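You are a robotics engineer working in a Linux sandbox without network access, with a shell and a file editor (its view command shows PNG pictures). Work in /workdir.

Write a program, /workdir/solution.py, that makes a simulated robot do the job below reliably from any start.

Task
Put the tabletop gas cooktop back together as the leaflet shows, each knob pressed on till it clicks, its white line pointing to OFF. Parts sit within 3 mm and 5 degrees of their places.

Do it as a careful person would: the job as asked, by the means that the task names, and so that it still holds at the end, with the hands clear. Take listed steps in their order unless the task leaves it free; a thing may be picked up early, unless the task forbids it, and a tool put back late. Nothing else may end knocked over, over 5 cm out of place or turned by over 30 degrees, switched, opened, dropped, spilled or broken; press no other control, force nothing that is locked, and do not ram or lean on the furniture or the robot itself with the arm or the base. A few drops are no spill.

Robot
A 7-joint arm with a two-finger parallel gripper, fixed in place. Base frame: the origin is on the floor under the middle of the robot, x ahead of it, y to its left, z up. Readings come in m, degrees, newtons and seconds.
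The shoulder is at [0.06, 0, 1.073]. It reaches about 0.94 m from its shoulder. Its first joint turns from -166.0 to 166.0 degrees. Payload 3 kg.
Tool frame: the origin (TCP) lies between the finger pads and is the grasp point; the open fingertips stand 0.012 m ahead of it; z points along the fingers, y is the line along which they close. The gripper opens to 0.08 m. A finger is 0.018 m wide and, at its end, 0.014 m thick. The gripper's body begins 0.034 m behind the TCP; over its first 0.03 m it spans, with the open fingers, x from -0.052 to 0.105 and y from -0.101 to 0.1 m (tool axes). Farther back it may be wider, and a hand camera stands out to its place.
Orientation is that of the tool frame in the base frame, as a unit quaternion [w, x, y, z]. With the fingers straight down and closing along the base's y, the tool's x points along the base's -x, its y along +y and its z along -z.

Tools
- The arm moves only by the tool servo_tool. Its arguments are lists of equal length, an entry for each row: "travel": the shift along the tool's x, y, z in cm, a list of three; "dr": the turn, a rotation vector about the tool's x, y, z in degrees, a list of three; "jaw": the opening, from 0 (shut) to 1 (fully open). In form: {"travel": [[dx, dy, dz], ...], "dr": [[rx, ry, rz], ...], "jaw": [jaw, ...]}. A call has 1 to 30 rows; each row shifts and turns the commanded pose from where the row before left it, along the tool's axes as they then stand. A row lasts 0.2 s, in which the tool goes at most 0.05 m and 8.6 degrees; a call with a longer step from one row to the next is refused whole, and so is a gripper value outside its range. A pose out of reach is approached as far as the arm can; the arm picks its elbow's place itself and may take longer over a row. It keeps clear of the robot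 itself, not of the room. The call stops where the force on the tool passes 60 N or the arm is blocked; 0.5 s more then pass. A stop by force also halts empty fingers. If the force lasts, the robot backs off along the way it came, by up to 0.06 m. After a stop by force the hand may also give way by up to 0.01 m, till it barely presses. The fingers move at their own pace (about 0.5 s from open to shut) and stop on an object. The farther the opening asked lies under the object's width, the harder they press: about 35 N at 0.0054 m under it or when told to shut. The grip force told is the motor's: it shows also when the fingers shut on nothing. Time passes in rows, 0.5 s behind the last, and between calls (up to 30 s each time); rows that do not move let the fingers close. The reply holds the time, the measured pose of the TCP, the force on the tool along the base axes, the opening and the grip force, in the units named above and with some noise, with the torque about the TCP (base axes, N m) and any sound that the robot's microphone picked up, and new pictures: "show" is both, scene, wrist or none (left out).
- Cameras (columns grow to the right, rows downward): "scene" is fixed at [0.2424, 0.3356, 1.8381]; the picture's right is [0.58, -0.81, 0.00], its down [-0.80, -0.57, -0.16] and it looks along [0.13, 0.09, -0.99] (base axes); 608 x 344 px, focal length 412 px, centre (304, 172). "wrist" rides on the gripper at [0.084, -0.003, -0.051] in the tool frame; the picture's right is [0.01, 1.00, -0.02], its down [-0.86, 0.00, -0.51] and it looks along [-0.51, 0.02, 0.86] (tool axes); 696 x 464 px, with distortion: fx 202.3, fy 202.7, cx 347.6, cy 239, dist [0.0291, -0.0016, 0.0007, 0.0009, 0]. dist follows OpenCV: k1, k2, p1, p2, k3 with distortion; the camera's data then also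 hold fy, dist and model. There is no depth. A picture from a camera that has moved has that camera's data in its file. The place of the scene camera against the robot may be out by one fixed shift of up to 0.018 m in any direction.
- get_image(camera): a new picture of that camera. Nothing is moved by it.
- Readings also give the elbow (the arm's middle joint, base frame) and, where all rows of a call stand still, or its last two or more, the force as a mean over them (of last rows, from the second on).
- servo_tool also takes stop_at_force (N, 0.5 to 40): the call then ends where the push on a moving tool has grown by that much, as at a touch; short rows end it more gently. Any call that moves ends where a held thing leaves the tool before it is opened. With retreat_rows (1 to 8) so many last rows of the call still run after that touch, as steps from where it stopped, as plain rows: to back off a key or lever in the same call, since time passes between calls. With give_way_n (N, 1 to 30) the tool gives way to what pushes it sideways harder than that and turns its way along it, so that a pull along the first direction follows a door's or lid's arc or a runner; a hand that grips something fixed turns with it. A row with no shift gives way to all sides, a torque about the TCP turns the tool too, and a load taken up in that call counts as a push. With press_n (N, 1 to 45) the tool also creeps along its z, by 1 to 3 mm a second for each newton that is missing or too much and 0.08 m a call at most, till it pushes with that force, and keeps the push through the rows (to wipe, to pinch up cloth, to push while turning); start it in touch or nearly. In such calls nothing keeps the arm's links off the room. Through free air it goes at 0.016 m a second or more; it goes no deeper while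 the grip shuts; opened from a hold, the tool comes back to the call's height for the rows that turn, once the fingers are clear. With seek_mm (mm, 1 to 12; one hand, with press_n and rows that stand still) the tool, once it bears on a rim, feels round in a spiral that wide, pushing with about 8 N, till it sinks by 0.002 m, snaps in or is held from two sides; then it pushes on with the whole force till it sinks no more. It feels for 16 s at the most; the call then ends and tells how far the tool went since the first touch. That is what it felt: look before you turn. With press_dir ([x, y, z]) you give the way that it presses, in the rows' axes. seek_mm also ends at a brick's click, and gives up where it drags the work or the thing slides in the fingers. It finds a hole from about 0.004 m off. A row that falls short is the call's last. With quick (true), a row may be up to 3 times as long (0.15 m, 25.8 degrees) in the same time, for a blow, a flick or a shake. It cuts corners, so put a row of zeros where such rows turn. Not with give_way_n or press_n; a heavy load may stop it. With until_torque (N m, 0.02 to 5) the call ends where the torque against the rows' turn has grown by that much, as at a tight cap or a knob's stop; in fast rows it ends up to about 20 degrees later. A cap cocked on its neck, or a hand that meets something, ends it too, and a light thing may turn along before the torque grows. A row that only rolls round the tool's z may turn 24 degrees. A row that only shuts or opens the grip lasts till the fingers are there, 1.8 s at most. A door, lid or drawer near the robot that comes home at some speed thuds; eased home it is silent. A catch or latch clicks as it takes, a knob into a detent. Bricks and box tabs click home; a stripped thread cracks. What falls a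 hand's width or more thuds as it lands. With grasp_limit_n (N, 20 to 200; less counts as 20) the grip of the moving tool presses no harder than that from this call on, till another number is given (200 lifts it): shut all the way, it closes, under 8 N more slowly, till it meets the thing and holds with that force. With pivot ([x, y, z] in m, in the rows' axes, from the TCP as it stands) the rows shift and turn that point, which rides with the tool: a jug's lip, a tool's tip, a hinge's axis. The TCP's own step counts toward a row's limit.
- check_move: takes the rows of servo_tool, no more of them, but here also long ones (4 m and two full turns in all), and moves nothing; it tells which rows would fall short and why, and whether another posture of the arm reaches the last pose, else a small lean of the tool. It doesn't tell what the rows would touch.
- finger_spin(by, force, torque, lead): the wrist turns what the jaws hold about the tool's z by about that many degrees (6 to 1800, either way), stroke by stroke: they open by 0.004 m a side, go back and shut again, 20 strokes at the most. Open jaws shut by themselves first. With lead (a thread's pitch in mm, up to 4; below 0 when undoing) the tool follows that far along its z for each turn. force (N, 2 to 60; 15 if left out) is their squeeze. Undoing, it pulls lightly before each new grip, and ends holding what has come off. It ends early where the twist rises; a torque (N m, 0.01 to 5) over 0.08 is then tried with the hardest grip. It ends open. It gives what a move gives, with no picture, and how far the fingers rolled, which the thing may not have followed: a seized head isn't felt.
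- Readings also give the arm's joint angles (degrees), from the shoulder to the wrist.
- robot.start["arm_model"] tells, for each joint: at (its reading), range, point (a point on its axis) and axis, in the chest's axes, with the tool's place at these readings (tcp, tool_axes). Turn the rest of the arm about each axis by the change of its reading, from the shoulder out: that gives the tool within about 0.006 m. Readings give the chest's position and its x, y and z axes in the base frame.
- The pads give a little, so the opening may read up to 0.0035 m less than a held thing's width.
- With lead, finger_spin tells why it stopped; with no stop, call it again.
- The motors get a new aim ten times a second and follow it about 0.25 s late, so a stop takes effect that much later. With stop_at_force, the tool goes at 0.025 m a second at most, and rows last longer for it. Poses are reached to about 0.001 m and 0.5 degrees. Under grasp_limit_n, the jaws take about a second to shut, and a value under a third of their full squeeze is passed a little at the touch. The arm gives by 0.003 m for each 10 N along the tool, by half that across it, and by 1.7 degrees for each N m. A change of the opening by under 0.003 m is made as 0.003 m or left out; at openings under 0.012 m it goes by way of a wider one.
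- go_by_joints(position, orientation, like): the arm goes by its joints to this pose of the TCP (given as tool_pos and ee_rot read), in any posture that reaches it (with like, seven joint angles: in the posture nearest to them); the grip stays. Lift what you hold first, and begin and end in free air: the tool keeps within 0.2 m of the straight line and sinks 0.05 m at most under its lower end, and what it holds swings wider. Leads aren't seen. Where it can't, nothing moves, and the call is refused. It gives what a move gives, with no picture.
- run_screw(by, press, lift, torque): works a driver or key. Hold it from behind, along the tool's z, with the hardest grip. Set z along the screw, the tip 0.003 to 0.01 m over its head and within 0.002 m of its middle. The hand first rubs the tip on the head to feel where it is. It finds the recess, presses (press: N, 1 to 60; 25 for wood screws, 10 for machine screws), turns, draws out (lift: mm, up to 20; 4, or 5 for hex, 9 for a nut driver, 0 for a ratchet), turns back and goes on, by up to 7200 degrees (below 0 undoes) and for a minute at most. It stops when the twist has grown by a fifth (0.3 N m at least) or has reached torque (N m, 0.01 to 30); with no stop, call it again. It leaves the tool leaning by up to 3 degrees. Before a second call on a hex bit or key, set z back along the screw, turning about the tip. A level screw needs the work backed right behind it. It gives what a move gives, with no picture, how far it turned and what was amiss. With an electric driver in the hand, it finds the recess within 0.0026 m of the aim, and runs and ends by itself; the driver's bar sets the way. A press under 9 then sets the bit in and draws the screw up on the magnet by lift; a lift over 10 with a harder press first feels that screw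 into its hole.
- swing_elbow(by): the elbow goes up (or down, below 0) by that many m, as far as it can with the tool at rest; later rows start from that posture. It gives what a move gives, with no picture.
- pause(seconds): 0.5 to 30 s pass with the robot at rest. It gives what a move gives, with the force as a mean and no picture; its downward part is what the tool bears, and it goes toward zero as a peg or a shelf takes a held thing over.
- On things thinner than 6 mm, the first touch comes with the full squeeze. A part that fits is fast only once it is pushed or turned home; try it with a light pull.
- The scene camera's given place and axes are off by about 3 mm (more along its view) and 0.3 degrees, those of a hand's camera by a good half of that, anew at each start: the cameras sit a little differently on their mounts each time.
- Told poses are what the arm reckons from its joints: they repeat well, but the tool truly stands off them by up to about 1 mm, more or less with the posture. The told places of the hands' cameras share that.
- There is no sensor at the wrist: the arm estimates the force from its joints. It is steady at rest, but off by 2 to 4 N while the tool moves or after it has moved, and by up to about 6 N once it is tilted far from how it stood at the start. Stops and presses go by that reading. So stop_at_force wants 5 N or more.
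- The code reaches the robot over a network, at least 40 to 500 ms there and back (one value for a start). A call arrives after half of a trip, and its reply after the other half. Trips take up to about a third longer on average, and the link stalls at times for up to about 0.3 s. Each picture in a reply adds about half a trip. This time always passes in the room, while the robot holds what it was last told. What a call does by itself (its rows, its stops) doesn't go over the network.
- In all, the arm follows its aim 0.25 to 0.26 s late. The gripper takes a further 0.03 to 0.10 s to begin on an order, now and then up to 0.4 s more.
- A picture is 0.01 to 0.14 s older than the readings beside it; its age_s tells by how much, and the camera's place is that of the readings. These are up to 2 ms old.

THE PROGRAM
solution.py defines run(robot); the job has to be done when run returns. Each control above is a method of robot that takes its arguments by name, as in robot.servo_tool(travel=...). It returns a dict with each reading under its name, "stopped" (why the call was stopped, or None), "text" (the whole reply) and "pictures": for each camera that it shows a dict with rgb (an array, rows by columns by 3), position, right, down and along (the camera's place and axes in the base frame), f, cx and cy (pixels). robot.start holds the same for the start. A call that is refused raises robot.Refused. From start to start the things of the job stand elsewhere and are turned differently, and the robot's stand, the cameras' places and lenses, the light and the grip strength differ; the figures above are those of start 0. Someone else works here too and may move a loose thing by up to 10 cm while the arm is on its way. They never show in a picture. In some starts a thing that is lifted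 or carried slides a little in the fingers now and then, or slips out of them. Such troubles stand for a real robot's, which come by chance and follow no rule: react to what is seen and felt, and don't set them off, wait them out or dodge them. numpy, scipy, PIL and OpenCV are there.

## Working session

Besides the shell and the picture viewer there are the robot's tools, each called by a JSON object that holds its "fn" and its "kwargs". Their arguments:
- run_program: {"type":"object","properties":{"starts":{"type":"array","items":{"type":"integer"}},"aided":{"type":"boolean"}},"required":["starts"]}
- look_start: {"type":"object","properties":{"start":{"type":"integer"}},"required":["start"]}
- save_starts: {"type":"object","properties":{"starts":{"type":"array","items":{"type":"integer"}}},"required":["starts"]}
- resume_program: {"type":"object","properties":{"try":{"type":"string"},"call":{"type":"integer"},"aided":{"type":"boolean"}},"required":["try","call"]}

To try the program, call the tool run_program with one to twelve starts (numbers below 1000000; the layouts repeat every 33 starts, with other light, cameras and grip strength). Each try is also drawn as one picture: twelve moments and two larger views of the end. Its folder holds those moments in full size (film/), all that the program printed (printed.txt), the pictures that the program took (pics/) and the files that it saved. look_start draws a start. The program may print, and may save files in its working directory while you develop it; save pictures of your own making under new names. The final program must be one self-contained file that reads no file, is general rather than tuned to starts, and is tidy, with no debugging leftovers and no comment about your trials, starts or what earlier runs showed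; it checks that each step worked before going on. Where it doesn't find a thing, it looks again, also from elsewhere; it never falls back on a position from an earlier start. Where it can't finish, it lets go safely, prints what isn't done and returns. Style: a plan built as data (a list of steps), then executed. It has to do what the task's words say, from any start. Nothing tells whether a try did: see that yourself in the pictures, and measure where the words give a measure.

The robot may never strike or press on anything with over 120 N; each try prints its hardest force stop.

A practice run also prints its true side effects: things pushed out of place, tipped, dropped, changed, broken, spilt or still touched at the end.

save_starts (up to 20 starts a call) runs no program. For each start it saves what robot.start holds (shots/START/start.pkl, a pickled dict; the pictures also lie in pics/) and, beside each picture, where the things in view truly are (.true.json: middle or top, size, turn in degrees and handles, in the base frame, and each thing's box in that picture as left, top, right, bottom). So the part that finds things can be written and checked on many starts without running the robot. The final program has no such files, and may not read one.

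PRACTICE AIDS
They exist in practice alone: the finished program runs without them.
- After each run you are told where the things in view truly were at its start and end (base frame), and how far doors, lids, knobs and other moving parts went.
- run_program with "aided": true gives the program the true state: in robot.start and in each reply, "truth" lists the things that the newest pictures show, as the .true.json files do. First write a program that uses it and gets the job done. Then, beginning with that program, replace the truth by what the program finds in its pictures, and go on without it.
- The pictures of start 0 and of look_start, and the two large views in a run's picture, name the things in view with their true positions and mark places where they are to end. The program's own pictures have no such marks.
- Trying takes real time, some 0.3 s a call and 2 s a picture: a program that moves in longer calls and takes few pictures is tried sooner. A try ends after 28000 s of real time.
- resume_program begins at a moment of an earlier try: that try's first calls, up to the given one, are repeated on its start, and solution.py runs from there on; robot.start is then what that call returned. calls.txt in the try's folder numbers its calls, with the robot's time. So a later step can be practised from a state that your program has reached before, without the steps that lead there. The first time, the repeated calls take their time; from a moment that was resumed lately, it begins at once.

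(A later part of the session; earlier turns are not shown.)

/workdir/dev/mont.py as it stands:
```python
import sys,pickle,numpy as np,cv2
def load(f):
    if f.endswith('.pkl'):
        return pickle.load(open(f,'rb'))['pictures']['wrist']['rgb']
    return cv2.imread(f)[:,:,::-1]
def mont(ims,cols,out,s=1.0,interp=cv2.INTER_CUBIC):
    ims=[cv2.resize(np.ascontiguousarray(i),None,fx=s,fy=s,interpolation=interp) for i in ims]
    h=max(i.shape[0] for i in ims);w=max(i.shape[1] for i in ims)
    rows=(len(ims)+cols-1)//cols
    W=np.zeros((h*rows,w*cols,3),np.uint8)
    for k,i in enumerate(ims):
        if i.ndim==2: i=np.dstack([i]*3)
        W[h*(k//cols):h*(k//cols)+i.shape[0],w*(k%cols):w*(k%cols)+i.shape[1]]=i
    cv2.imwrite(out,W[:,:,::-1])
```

{"fn": "run_program", "kwargs": {"starts": [3], "aided": true}}

```text
start 3: the program ran to its end; ended at 176 s after 134 calls; force stops 1, the hardest at 73 N; side effects: none; picture: runs/004_start3/film.png
truly, at the start (base frame, m): large drip bowl middle [0.089, 0.601, 0.751], turned -40.0 degrees; large burner head middle [0.348, 0.341, 0.752], turned -52.0 degrees; large burner cap middle [0.168, 0.465, 0.75], turned -36.0 degrees; large pan support middle [0.195, 0.743, 0.768], turned -40.0 degrees; small drip bowl middle [0.616, 0.217, 0.751], turned -142.0 degrees; small burner head middle [0.264, 0.403, 0.752], turned 36.0 degrees; small burner cap middle [0.406, 0.267, 0.75], turned 58.0 degrees; small pan support middle [0.71, 0.311, 0.768], turned 166.0 degrees; cooktop knob middle [-0.014, 0.697, 0.754], turned -130.0 degrees; cooktop knob middle [0.705, 0.157, 0.755], turned -132.0 degrees; tabletop gas cooktop middle [0.42, 0.505, 0.775], turned -40.0 degrees; cooktop board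 middle [0.39, 0.47, 0.738], turned -40.0 degrees
truly, at the end (base frame, m): large drip bowl middle [0.089, 0.601, 0.751], turned -40.0 degrees; large burner head middle [0.348, 0.341, 0.752], turned -52.0 degrees; large burner cap middle [0.168, 0.465, 0.75], turned -36.0 degrees; large pan support middle [0.195, 0.743, 0.768], turned -40.0 degrees; small drip bowl middle [0.616, 0.217, 0.751], turned -142.0 degrees; small burner head middle [0.264, 0.403, 0.752], turned 36.0 degrees; small burner cap middle [0.406, 0.267, 0.75], turned 58.0 degrees; small pan support middle [0.71, 0.311, 0.768], turned 166.0 degrees; cooktop knob middle [-0.014, 0.697, 0.754], turned -130.0 degrees; cooktop knob middle [0.705, 0.157, 0.755], turned -132.0 degrees; tabletop gas cooktop middle [0.42, 0.505, 0.775], turned -40.0 degrees; cooktop board middle [0.39, 0.47, 0.738], turned -40.0 degrees
c0 [0.4128, 0.4956, 0.9621] None [-1.3, -0.1, 0.6]
c1 [0.4173, 0.4792, 0.9166] None [-0.6, 1.9, 0.4]
c2 [0.3943, 0.4975, 0.9165] None [-1.3, -1.2, 1.1]
c3 [0.3691, 0.5001, 0.911] None [-2.2, 1.1, 2.4]
c4 [0.3575, 0.4295, 0.9502] None [-1.3, -0.5, -0.2]
c5 [0.4403, 0.5301, 0.8994] None [-0.1, -1.6, 2.3]
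cl0 [0.4363, 0.5338, 0.9455] None [-1.3, -0.6, 3.0]
cl1 [0.4363, 0.5346, 0.9446] None [-1.5, -0.8, 1.6]
cl2 [0.4162, 0.5679, 0.8964] None [-0.4, -2.3, 2.8]
cs0 [0.5176, 0.4429, 0.8613] None [-2.8, 0.2, 1.8]
cs1 [0.533, 0.46, 0.8627] None [-2.3, 0.0, -0.3]
cs2 [0.556, 0.4885, 0.82] None [-1.4, 0.5, 1.7]
st0 [0.3512, 0.4781, 0.8455] None [-3.8, 0.4, 0.9]
st1 [0.3512, 0.4781, 0.8456] None [-3.8, 0.4, 0.9]
st2 [0.4141, 0.4572, 0.8081] None [-0.7, -2.8, 7.9]
ft [0.6361, 0.6226, 0.9497] None [-2.1, 0.9, 1.8]
h0 [0.3102, 0.2959, 0.818] None [-3.3, 0.8, 0.3]
k0 [0.1487, 0.4422, 0.7995] None [-3.6, 0.2, 0.1]
hs0 [0.2387, 0.374, 0.8074] None [-2.2, 1.9, -0.3]
ks0 [0.3809, 0.2369, 0.8045] None [-4.8, 2.3, -0.8]
b00 [0.0426, 0.5464, 0.8416] None [-3.6, -0.2, 0.5]
b01 [0.0726, 0.5817, 0.8335] None [-2.6, -0.2, -0.5]
bs00 [0.5824, 0.1777, 0.8203] None [-3.7, 1.9, 1.2]
bs01 [0.5998, 0.1972, 0.8341] None [-0.6, 1.3, 0.6]
n00 [-0.0208, 0.6903, 0.8078] None [-2.9, -0.3, -0.2]
n01 [-0.0133, 0.6979, 0.815] None [-2.0, 0.1, 1.6]
n10 [0.6984, 0.1491, 0.8087] None [-1.4, 1.8, 1.4]
n11 [0.7058, 0.1578, 0.8155] None [-0.9, 0.1, -0.5]
s0 [0.1724, 0.6832, 0.8387] None [-3.0, 1.2, 0.5]
s1 [0.1793, 0.7231, 0.8603] None [-0.8, -1.0, -0.5]
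s2 [0.2057, 0.7556, 0.8827] None [-0.3, 0.8, 1.3]
ss0 [0.6541, 0.2795, 0.8379] None [-2.6, 3.3, 2.1]
ss1 [0.6937, 0.292, 0.8604] None [-0.5, 0.7, 0.4]
ss2 [0.7264, 0.3323, 0.8643] None [-1.0, -1.0, 2.1]
```

```bash
cd /workdir/dev; grep -v -E "(servo_tool|get_image)$" ../runs/004_start3/calls.txt; python3 -c "
from mont import *
R='../runs/004_start3/'
for n in 'cl0 st0 h0 cs2 st2'.split(): print(n,pickle.load(open(R+n+'.pkl','rb'))['joint angles'])
L=lambda n: load(R+n+'.pkl')[::-1,::-1]
mont([L(n)[130:370,200:500] for n in 'cs0 cs1 cs2 st2 ft h0 k0 hs0 ks0'.split()],3,'../pics/a.png',2)
mont([L(n)[130:370,200:500] for n in 'b00 bs00 bs01 n00 n10 n11 s0 ss0 ss1'.split()],3,'../pics/b.png',2)
"
```

```text
Traceback (most recent call last):
  File "<string>", line 4, in <module>
    for n in 'cl0 st0 h0 cs2 st2'.split(): print(n,pickle.load(open(R+n+'.pkl','rb'))['joint angles'])
                                                   ~~~~~~~~~~~~~~~~~~~~~~~~~~~~~~~~~~^^^^^^^^^^^^^^^^
KeyError: 'joint angles'
```

View /workdir/pics/a.png

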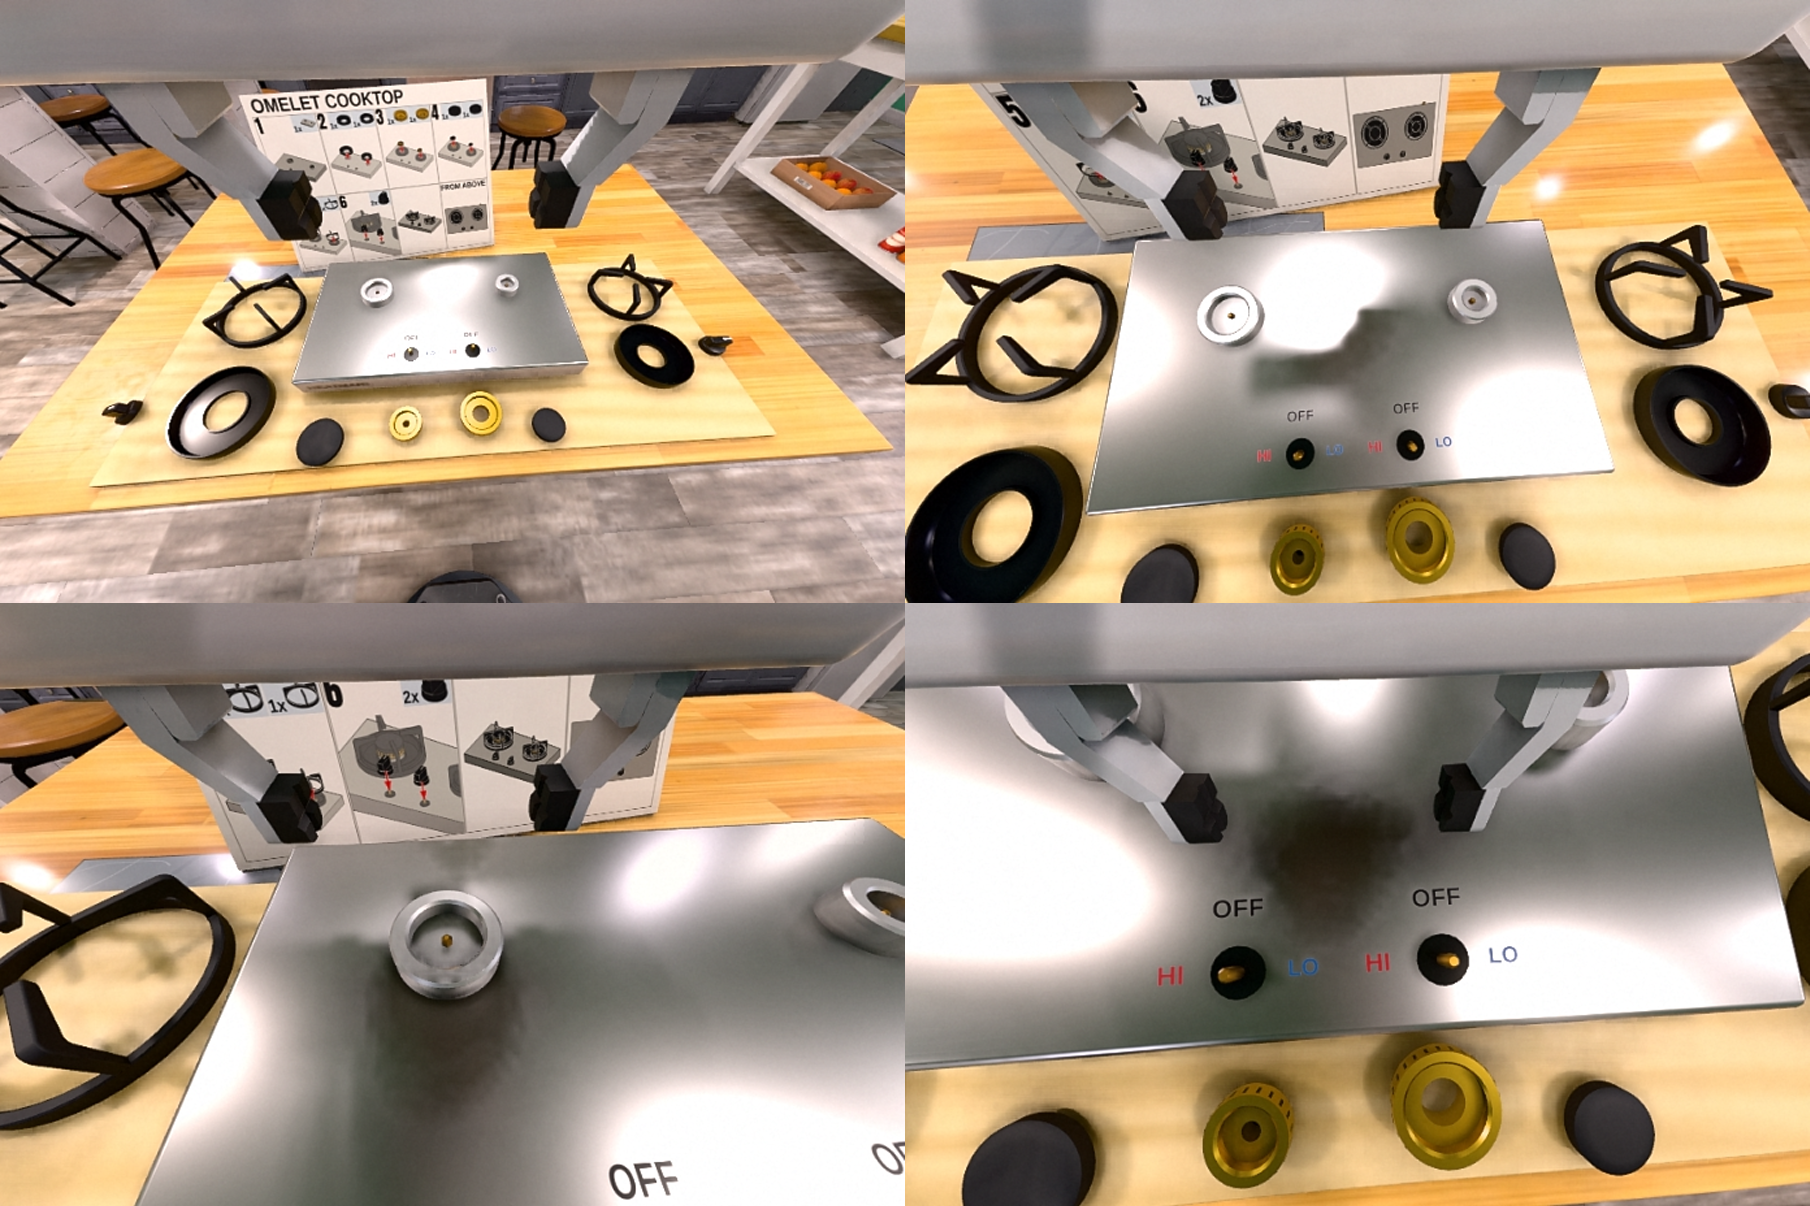

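View /workdir/pics/b.png

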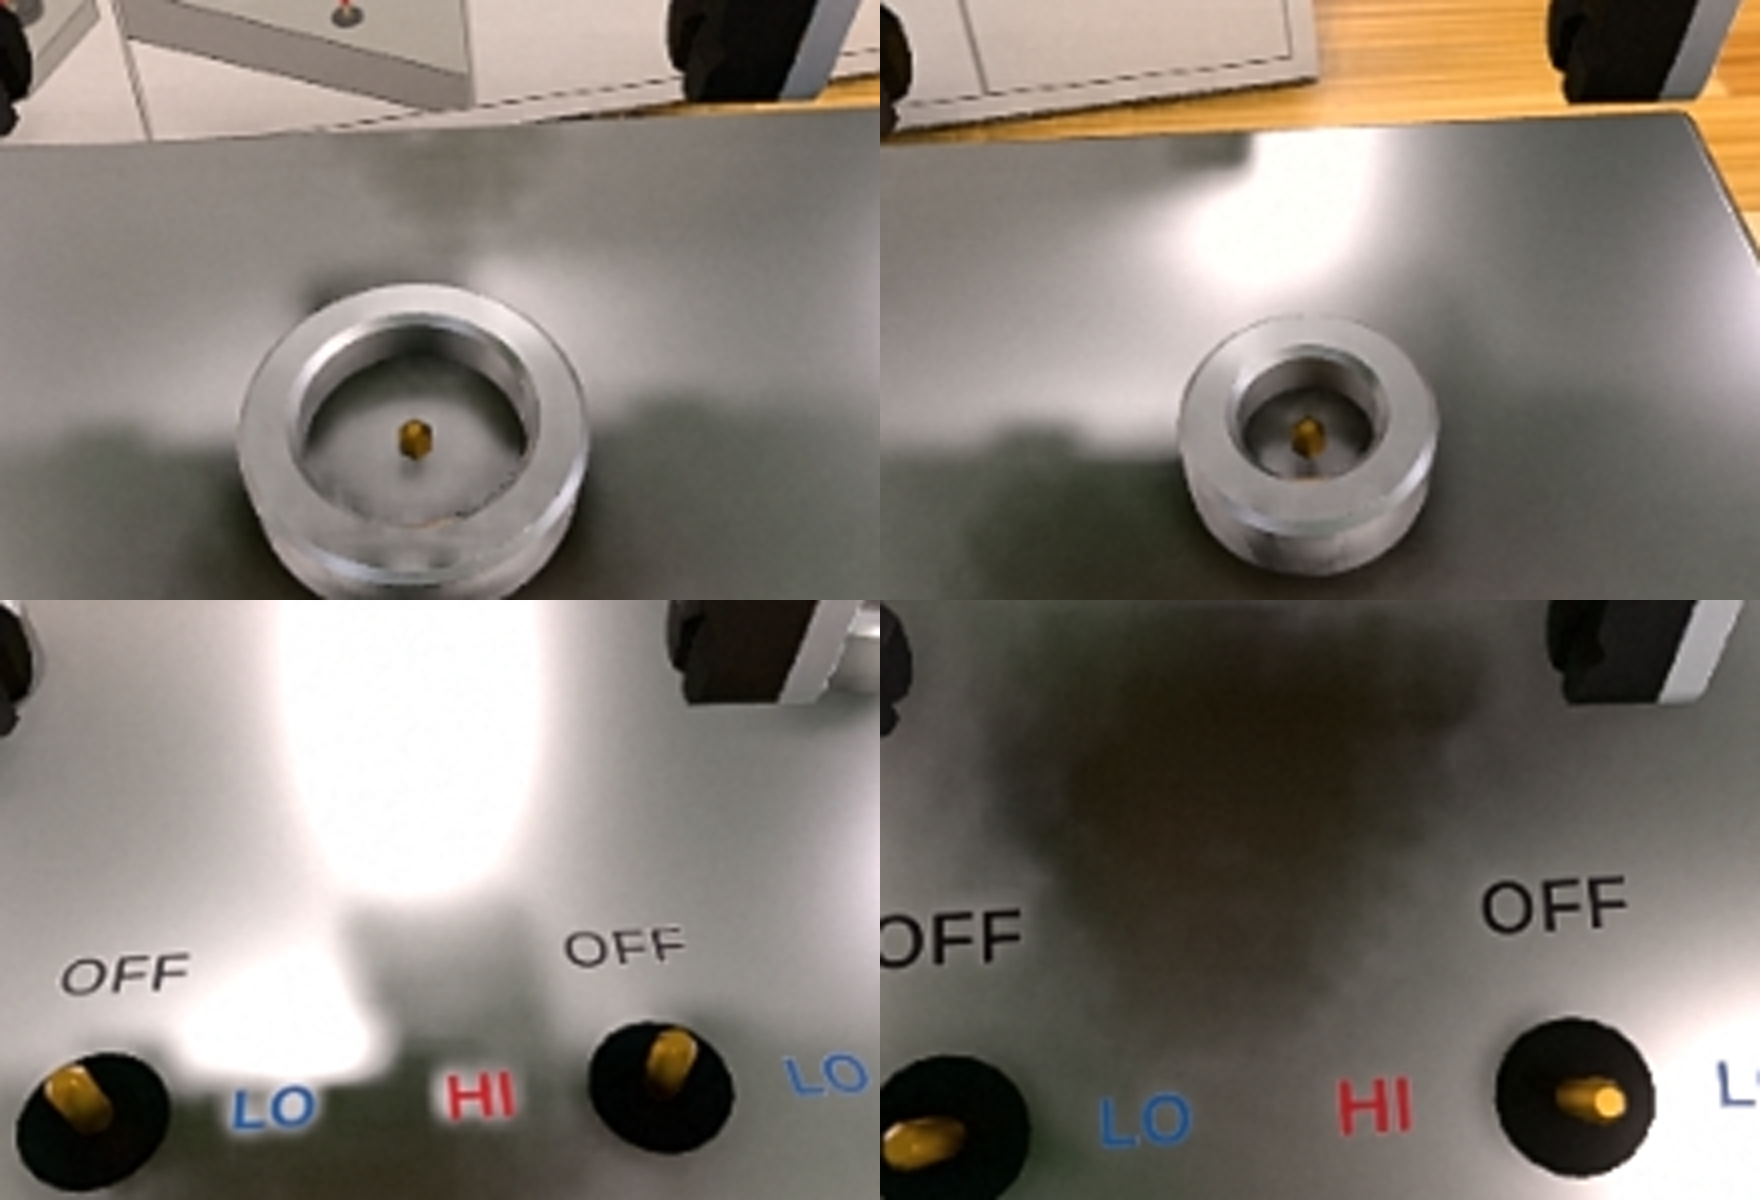

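```bash
cd /workdir/dev; python3 -c "
from mont import *
R='../runs/004_start3/'
print({k:v for k,v in pickle.load(open(R+'cl0.pkl','rb')).items() if k not in('pictures','truth')})
L=lambda n: load(R+n+'.pkl')[::-1,::-1]
mont([L(n)[130:370,200:500] for n in 'cs0 cs1 cs2 st2 ft h0 k0 hs0 ks0'.split()],3,'../pics/a.png',1.7)
mont([L(n)[130:370,200:500] for n in 'b00 bs00 bs01 n00 n10 n11 s0 ss0 ss1'.split()],3,'../pics/b.png',1.7)
"
```

```text
{'stopped': None, 'text': 'taken', 'taken': ''}
```

View /workdir/pics/a.png

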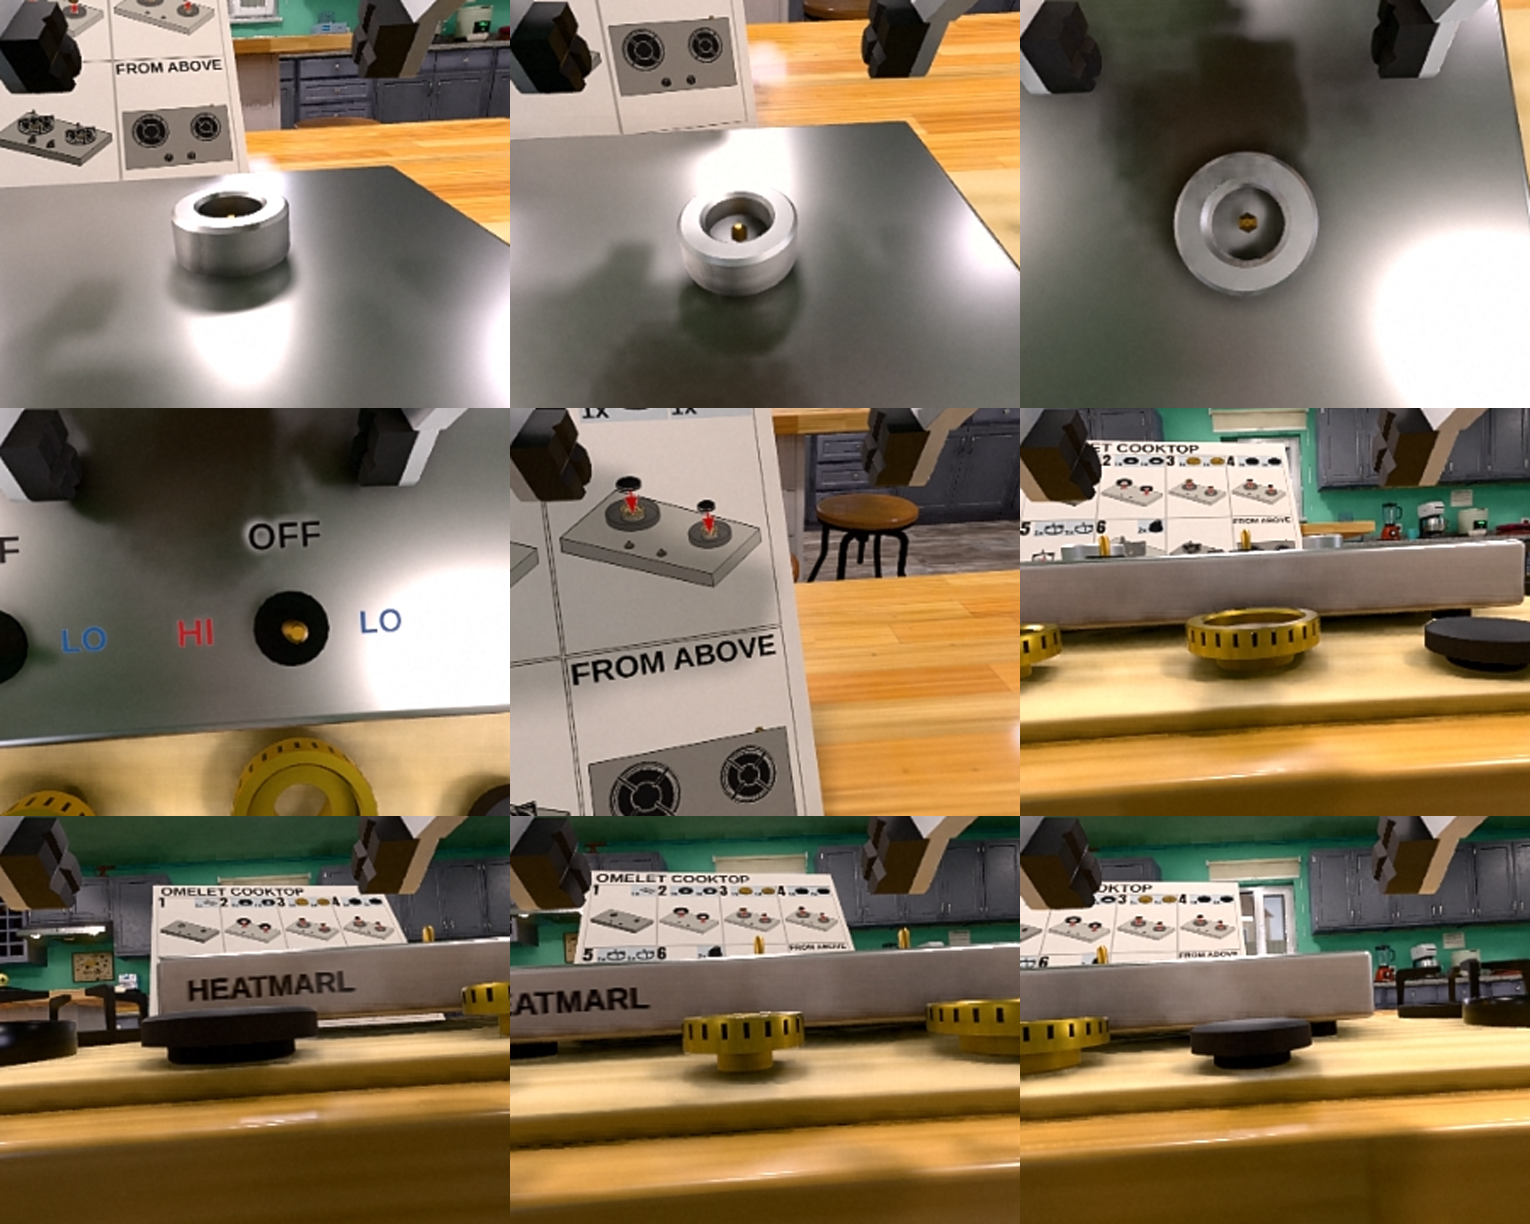

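View /workdir/pics/b.png

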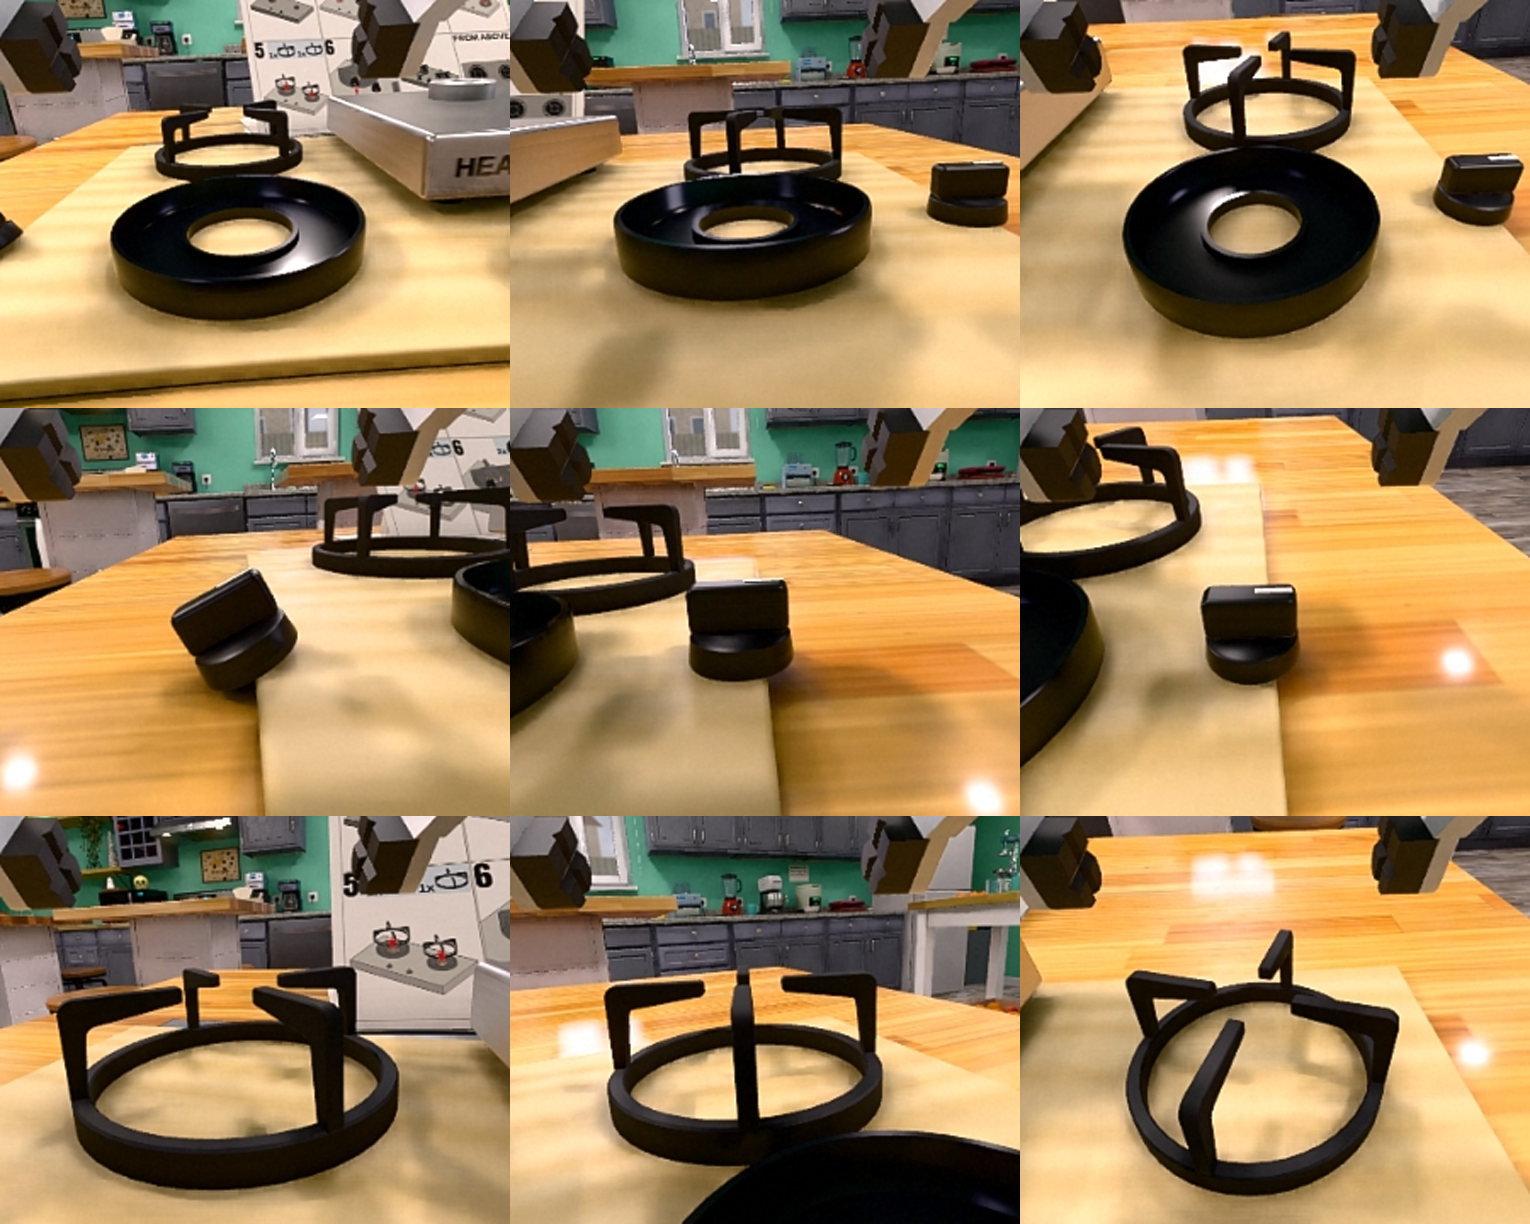

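```bash
cd /workdir/dev; cat > geo.py <<'EOF'
import numpy as np, cv2, pickle
from scipy.spatial.transform import Rotation as Rot
from scipy.optimize import least_squares
MM=1e-3
def Rz(a): return Rot.from_euler('z',a,degrees=True).as_matrix()
def unit(v): return v/np.maximum(np.linalg.norm(v,axis=-1,keepdims=True),1e-12)
class View:
    def __init__(s,pic):
        s.rgb=pic['rgb']; s.c0=np.array(pic['position'],float)
        U,_,Vt=np.linalg.svd(np.array([pic['right'],pic['down'],pic['along']],float).T); s.R0=U@Vt
        s.f=np.array([pic['f'],pic.get('fy',pic['f'])]); s.pp=np.array([pic['cx'],pic['cy']]); s.dist=np.array(pic.get('dist',[0]*5),float)
        s.fix(np.zeros(6))
        s.img=cv2.GaussianBlur(s.rgb.astype(np.float32),(0,0),0.6)
    def fix(s,d):
        s.c=s.c0+s.R0@d[:3]; s.R=s.R0@Rot.from_rotvec(d[3:6]).as_matrix()
    def project(s,P):
        q=(P-s.c)@s.R; z=np.maximum(q[...,2],1e-3); x=q[...,0]/z; y=q[...,1]/z
        k1,k2,p1,p2,k3=s.dist; r2=np.minimum(x*x+y*y,6); g=1+r2*(k1+r2*(k2+r2*k3))
        return np.stack([x*g+2*p1*x*y+p2*(r2+2*x*x),y*g+p1*(r2+2*y*y)+2*p2*x*y],-1)*s.f+s.pp
    def sample(s,uv,img=None):
        img=s.img if img is None else img
        sh=uv.shape[:-1]; m=uv.reshape(-1,sh[-1],2).astype(np.float32)
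        o=cv2.remap(img,m,None,cv2.INTER_LINEAR,borderMode=cv2.BORDER_REPLICATE)
        return o.reshape(sh+o.shape[2:])
def load(f): return View(pickle.load(open(f,'rb'))['pictures']['wrist'])
EOF
python3 -c "
from geo import *
from mont import mont
R='../runs/004_start3/'
c=np.array([0.42,0.505,0]);
ims=[]
for n in ('c0','c5'):
    v=load(R+n+'.pkl')
    xs=np.arange(-230,230,.5); ys=np.arange(140,-140,-.5)
    X,Y=np.meshgrid(xs,ys); P=np.stack([X*MM,Y*MM,0*X+0.792],-1)@Rz(-40).T+c
    im=v.sample(v.project(P),v.rgb).copy()
    for x in range(-200,201,50): cv2.line(im,((x+230)*2,0),((x+230)*2,560),(0,255,0),1)
    for y in range(-100,101,50): cv2.line(im,(0,(140-y)*2),(920,(140-y)*2),(0,255,0),1)
    ims.append(im)
mont(ims,2,'../pics/a.png',1)
"
```

```text
(no output)
```

View /workdir/pics/a.png

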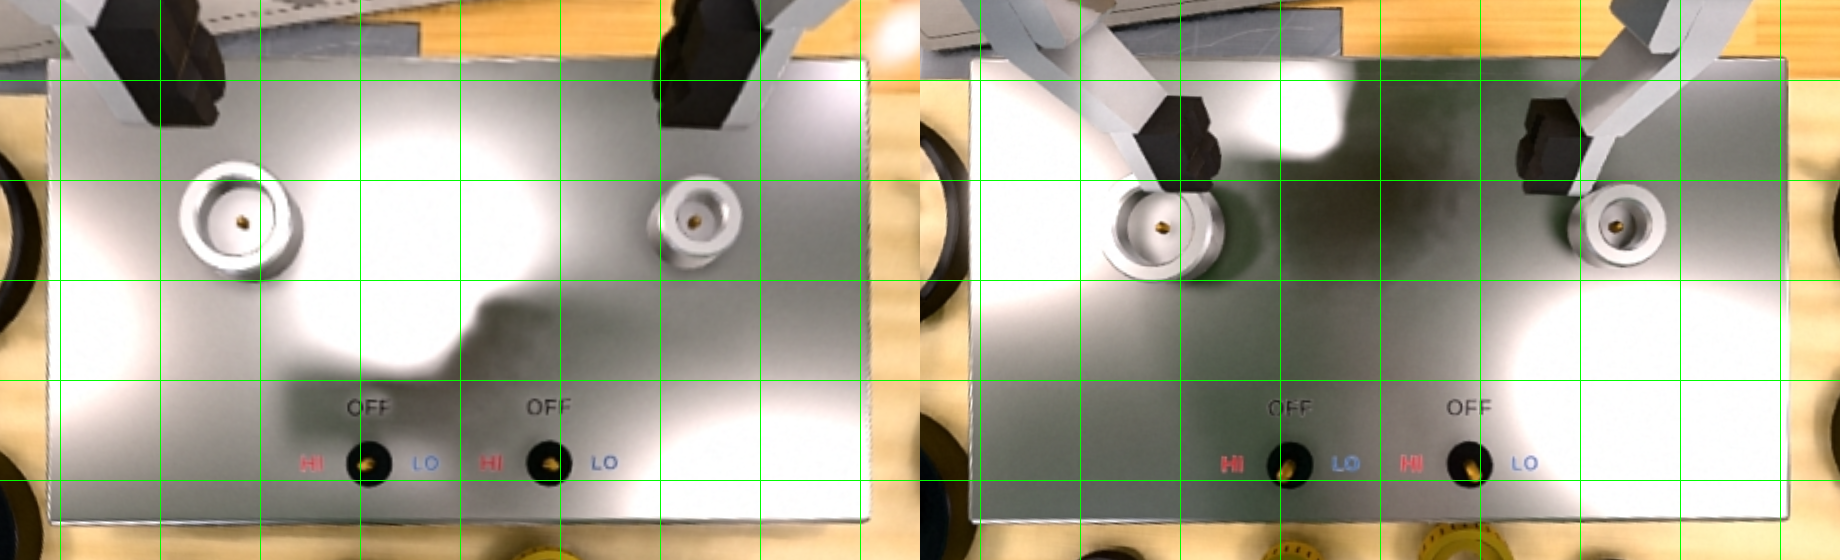

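```bash
cd /workdir/dev; cat > cal.py <<'EOF'
"""Parametric bundle adjustment of part shapes (development only)."""
from geo import *
from mont import mont
import glob
def inpoly(poly,a,b):
    poly=np.array(poly); ins=np.zeros(a.shape,bool)
    for (a0,b0),(a1,b1) in zip(poly,np.roll(poly,-1,0)):
        if b0!=b1: ins^=((b0>b)!=(b1>b))&(a<(a1-a0)*(b-b0)/(b1-b0)+a0)
    return ins
def normals(poly):
    d=np.roll(poly,-1,0)-poly; return unit(np.stack([d[:,1],-d[:,0]],1))
class Lathe:
    def __init__(s,prof,at=(0,0),n=72,tag='dark',crease=()):
        s.p=np.array(prof,float); s.at=np.array([*at,0.]); s.n=n; s.tag=tag; s.crease=crease
    def inside(s,P):
        P=P-s.at; return inpoly(s.p,np.hypot(P[...,0],P[...,1]),P[...,2])
    def edges(s):
        a=np.arange(s.n)*2*np.pi/s.n; e=np.stack([np.cos(a),np.sin(a),0*a],1); t=np.stack([-np.sin(a),np.cos(a),0*a],1); Z=np.array([0,0,1.])
        N=normals(s.p); out=[]
        for i,(r,z) in enumerate(s.p):
            if r<1e-6: continue
            out.append(np.hstack([e*r+Z*z+s.at,t,e*N[i-1,0]+Z*N[i-1,1],e*N[i,0]+Z*N[i,1],np.full((s.n,1),i in s.crease)]))
        return np.vstack(out)
class Slab:
    """polygon (u,z), thickness t, bevel b, turned by yaw"""
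    def __init__(s,poly,t,yaw=0,at=(0,0),b=0.0,k=6,crease=()):
        s.p=np.array(poly,float); s.t=t; s.R=Rz(yaw); s.at=np.array([*at,0.]); s.b=b; s.k=k; s.crease=crease
    def inside(s,P):
        P=(P-s.at)@s.R; N=normals(s.p); M=(N+np.roll(N,1,0)); M/= (M*N).sum(1,keepdims=True)
        return (inpoly(s.p,P[...,0],P[...,2])&(abs(P[...,1])<s.t/2-s.b))|(inpoly(s.p-M*s.b,P[...,0],P[...,2])&(abs(P[...,1])<s.t/2))
    def edges(s):
        N=normals(s.p); M=(N+np.roll(N,1,0)); M/= (M*N).sum(1,keepdims=True); out=[]; L=lambda q,y:np.array([q[0],y,q[1]]); f=(np.arange(s.k)+1)/(s.k+1)
        n=len(s.p); q=s.p-M*s.b
        for i in range(n):
            j=(i+1)%n; nn=L(N[i],0)
            for sg in (-1,1):
                side=np.array([0,sg,0.]); mid=unit(nn+side)
                for a,b,y,n1,n2 in ((s.p[i],s.p[j],s.t/2-s.b,nn,mid),(q[i],q[j],s.t/2,mid,side)):
                    for w in f: out.append(np.r_[L(a+(b-a)*w,sg*y),unit(L(b-a,0)),n1,n2,i in s.crease])
            for w in (f[::2] if s.t<50 else f): out.append(np.r_[L(s.p[i],(w-.5)*(s.t-2*s.b)),0,1,0,L(N[i-1],0),nn,0])
        o=np.array(out)
        for k in range(4): o[:,3*k:3*k+3]=o[:,3*k:3*k+3]@s.R.T
        o[:,:3]+=s.at
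        return o
def handmask(uv):
    u,v=uv.T
    return (v>400)|((v>295)&((abs(u-350)>70)&(abs(u-350)<100+ (v-295)*1.3+40)))|(u<8)|(u>688)|(v<8)
def visible(sol,E,eye,opaque_back=True):
    P,T,n1,n2,cr=E[:,:3],E[:,3:6],E[:,6:9],E[:,9:12],E[:,12]>0
    d=unit(eye-P); a=(n1*d).sum(1); b=(n2*d).sum(1)
    sil=a*b<0; keep=sil|(cr&(a>0.05)&(b>0.05))
    idx=np.where(keep)[0]; o=unit(n1+n2)[idx]; d=d[idx]
    Q=P[idx]+o*0.5; ts=np.arange(0.5,150,1.0)
    ins=lambda X: np.any([p.inside(X) for p in sol],0).any(1)
    ok=~ins(Q[:,None]+d[:,None]*ts[:,None])
    if opaque_back: ok&=~ins(Q[:,None]+(unit(o-d*(o*d).sum(1,keepdims=True))*1.0)[:,None]-d[:,None]*ts[:,None])
    return idx[ok],o[ok],sil[idx[ok]]
def search(v,uv,n,rng,dark):
    ts=np.arange(-rng-1,rng+1.01,.25)
    S=v.sample(uv[:,None]+n[:,None]*ts[:,None])
    G=S[:,4:]-S[:,:-4]; ts=ts[2:-2]
    g=G.mean(2) if dark else np.linalg.norm(G,axis=2)/1.73
    k=np.argmax((g*np.exp(-.5*(ts/rng)**2))[:,2:-2],1)+2; i=np.arange(len(k))
    for _ in range(3): k=np.clip(k+(g[i,k+1]>g[i,k])-1*(g[i,k-1]>g[i,k]),2,len(ts)-3)
    a,b,c=g[i,k-2],g[i,k],g[i,k+2]
    off=ts[k]+.25*np.clip((a-c)/np.minimum(a-2*b+c,-1e-6),-1,1)
    return off,b
def adjust(build,par,fixed,views,camfix,freecam,rngs,dark=True,show=None,thr=8,bias=None):
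    """build(par)->list of (solids,R,t(mm))"""
    keys=[k for k in par if k not in fixed]; par=dict(par); p00=dict(par)
    for rng in rngs:
        objs=build(par); obs=[]
        for v in views:
            v.fix(camfix)
            for oi,(sol,R,t) in enumerate(objs):
                E=np.vstack([s.edges() for s in sol]); idx,o,sil=visible(sol,E,(v.c/MM-t)@R,dark)
                if not len(idx): continue
                W=lambda X:(X@R.T+t)*MM
                uv=v.project(W(E[idx,:3])); tg=unit(v.project(W(E[idx,:3]+E[idx,3:6]*.1))-uv); n=np.stack([tg[:,1],-tg[:,0]],1)
                n*=np.sign(((v.project(W(E[idx,:3]+o*.1))-uv)*n).sum(1))[:,None]
                off,st=search(v,uv,n,rng,dark); ok=(st>thr)&~handmask(uv)
                obs.append((v,oi,idx[ok],(uv+n*off[:,None])[ok],n[ok],uv[ok]))
        def res(x):
            p=dict(par); p.update(zip(keys,x)); cf=x[len(keys):]*MM*np.array([1,1,1,2,2,2]) if freecam else camfix
            Ps=[(np.vstack([s.edges() for s in sol])[:,:3]@R.T+t)*MM for sol,R,t in build(p)]
            r=[]
            for v,oi,idx,uv,n,_ in obs:
                v.fix(cf); r.append(((v.project(Ps[oi][idx])-uv)*n).sum(1)+p.get('bias',0))
            return np.concatenate(r+[(x[:len(keys)]-[p00[k] for k in keys])*0.1,x[len(keys):]*.2])
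        x0=np.r_[[par[k] for k in keys],camfix/MM/np.array([1,1,1,2,2,2]) if freecam else []]
        s=least_squares(res,x0,loss='cauchy',f_scale=max(.3,rng/6),max_nfev=12,diff_step=None)
        par.update(zip(keys,s.x))
        if freecam: camfix=s.x[len(keys):]*MM*np.array([1,1,1,2,2,2])
        print(rng,len(s.fun),'med',np.median(abs(s.fun)).round(3))
    print({k:round(float(v),2) for k,v in par.items()}); print('cam',np.round(camfix/MM,2).tolist())
    if show:
        ims=[]
        for v in views[:8]:
            U=[o[5] for o in obs if o[0] is v]
            U=np.vstack(U)
            if not len(U): continue
            lo=np.maximum(U.min(0)-10,0).astype(int); hi=(U.max(0)+10).astype(int); k=420/max(hi-lo)
            im=cv2.resize(v.rgb[lo[1]:hi[1],lo[0]:hi[0]],None,fx=k,fy=k,interpolation=cv2.INTER_CUBIC)
            for u in U: cv2.circle(im,tuple(np.round(((u-lo+.5)*k-.5)*16).astype(int)),10,(255,0,0),-1,cv2.LINE_AA,4)
            ims.append(im[::-1,::-1])
        mont(ims,4,show)
    return par,camfix
A='../runs/003_start3/';B='../runs/004_start3/'
def V(names): return [load((A if n[0]=='v' else B)+n+'.pkl') for n in names.split()]
EOF
cat > cal1.py <<'EOF'
from cal import *
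def cup(R,r,h,c,c2,at): return Lathe([(r,0),(R,0),(R,h-c),(R-c,h),(r+c2,h),(r,h-c2)],at,crease=(2,3,4,5),n=36)
def build(p):
    R=Rz(p['yaw']); t=np.array([p['x'],p['y'],p['z']])
    sol=[Lathe([(0,0),(p['dr'],0),(p['dr'],p['dh']),(0,p['dh'])],(s*p['sx'],p['sy']),n=48) for s in(-1,1)]
    sol+=[cup(p['R1'],p['r1'],p['h'],p['c'],p['c2'],(p['x1'],p['y1'])),cup(p['R2'],p['r2'],p['h'],p['c'],p['c2'],(p['x2'],p['y2']))]
    w=p['w']/2
    sol+=[Slab([(-w,-35),(w,-35),(w,-1),(w-1,0),(1-w,0),(-w,-1)],p['d'],b=1,k=12)]
    return [(sol,R,t)]
par=dict(x=416.8,y=501.2,z=788,yaw=-40,dr=11.6,dh=1,sx=45.8,sy=-89,R1=28,r1=19,h=16,c=1.5,c2=1.5,x1=-108,y1=30,R2=21,r2=12,x2=116,y2=30,w=420,d=236)
views=V('c0 c1 c2 c3 c4 c5 cs2 st2 v4 v5 v6 v7 v8 cs0 cs1')
par,cf=adjust(build,par,['c','c2','dh'],views,np.zeros(6),True,[6,4,3,2],dark=False)
par,cf=adjust(build,par,[],views,cf,True,[1.5,1.5,1.2],dark=False,show='../pics/a.png')
pickle.dump((par,cf),open('cal1.pkl','wb'))
EOF
time python3 cal1.py
```

```text
6 4693 med 0.859
4 4701 med 0.447
3 4627 med 0.352
2 4543 med 0.302
{'x': 416.32, 'y': 500.85, 'z': 793.18, 'yaw': -39.82, 'dr': 11.44, 'dh': 1.0, 'sx': 45.03, 'sy': -86.9, 'R1': 27.0, 'r1': 17.98, 'h': 15.39, 'c': 1.5, 'c2': 1.5, 'x1': -105.08, 'y1': 31.11, 'R2': 20.02, 'r2': 10.98, 'x2': 115.03, 'y2': 31.09, 'w': 413.14, 'd': 234.22}
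cam [-0.23, -1.14, -2.43, -4.64, -1.57, -1.08]
1.5 4470 med 0.276
1.5 4473 med 0.27
1.2 4420 med 0.256
{'x': 416.62, 'y': 501.2, 'z': 792.7, 'yaw': -39.83, 'dr': 11.29, 'dh': 2.27, 'sx': 44.99, 'sy': -87.31, 'R1': 26.97, 'r1': 17.98, 'h': 15.84, 'c': 1.47, 'c2': 1.46, 'x1': -105.12, 'y1': 30.69, 'R2': 19.98, 'r2': 11.01, 'x2': 115.04, 'y2': 30.64, 'w': 414.27, 'd': 235.76}
cam [-0.28, -1.16, -2.43, -4.78, -1.33, -0.79]
real	0m13.958s
user	0m21.143s
sys	0m0.178s
```

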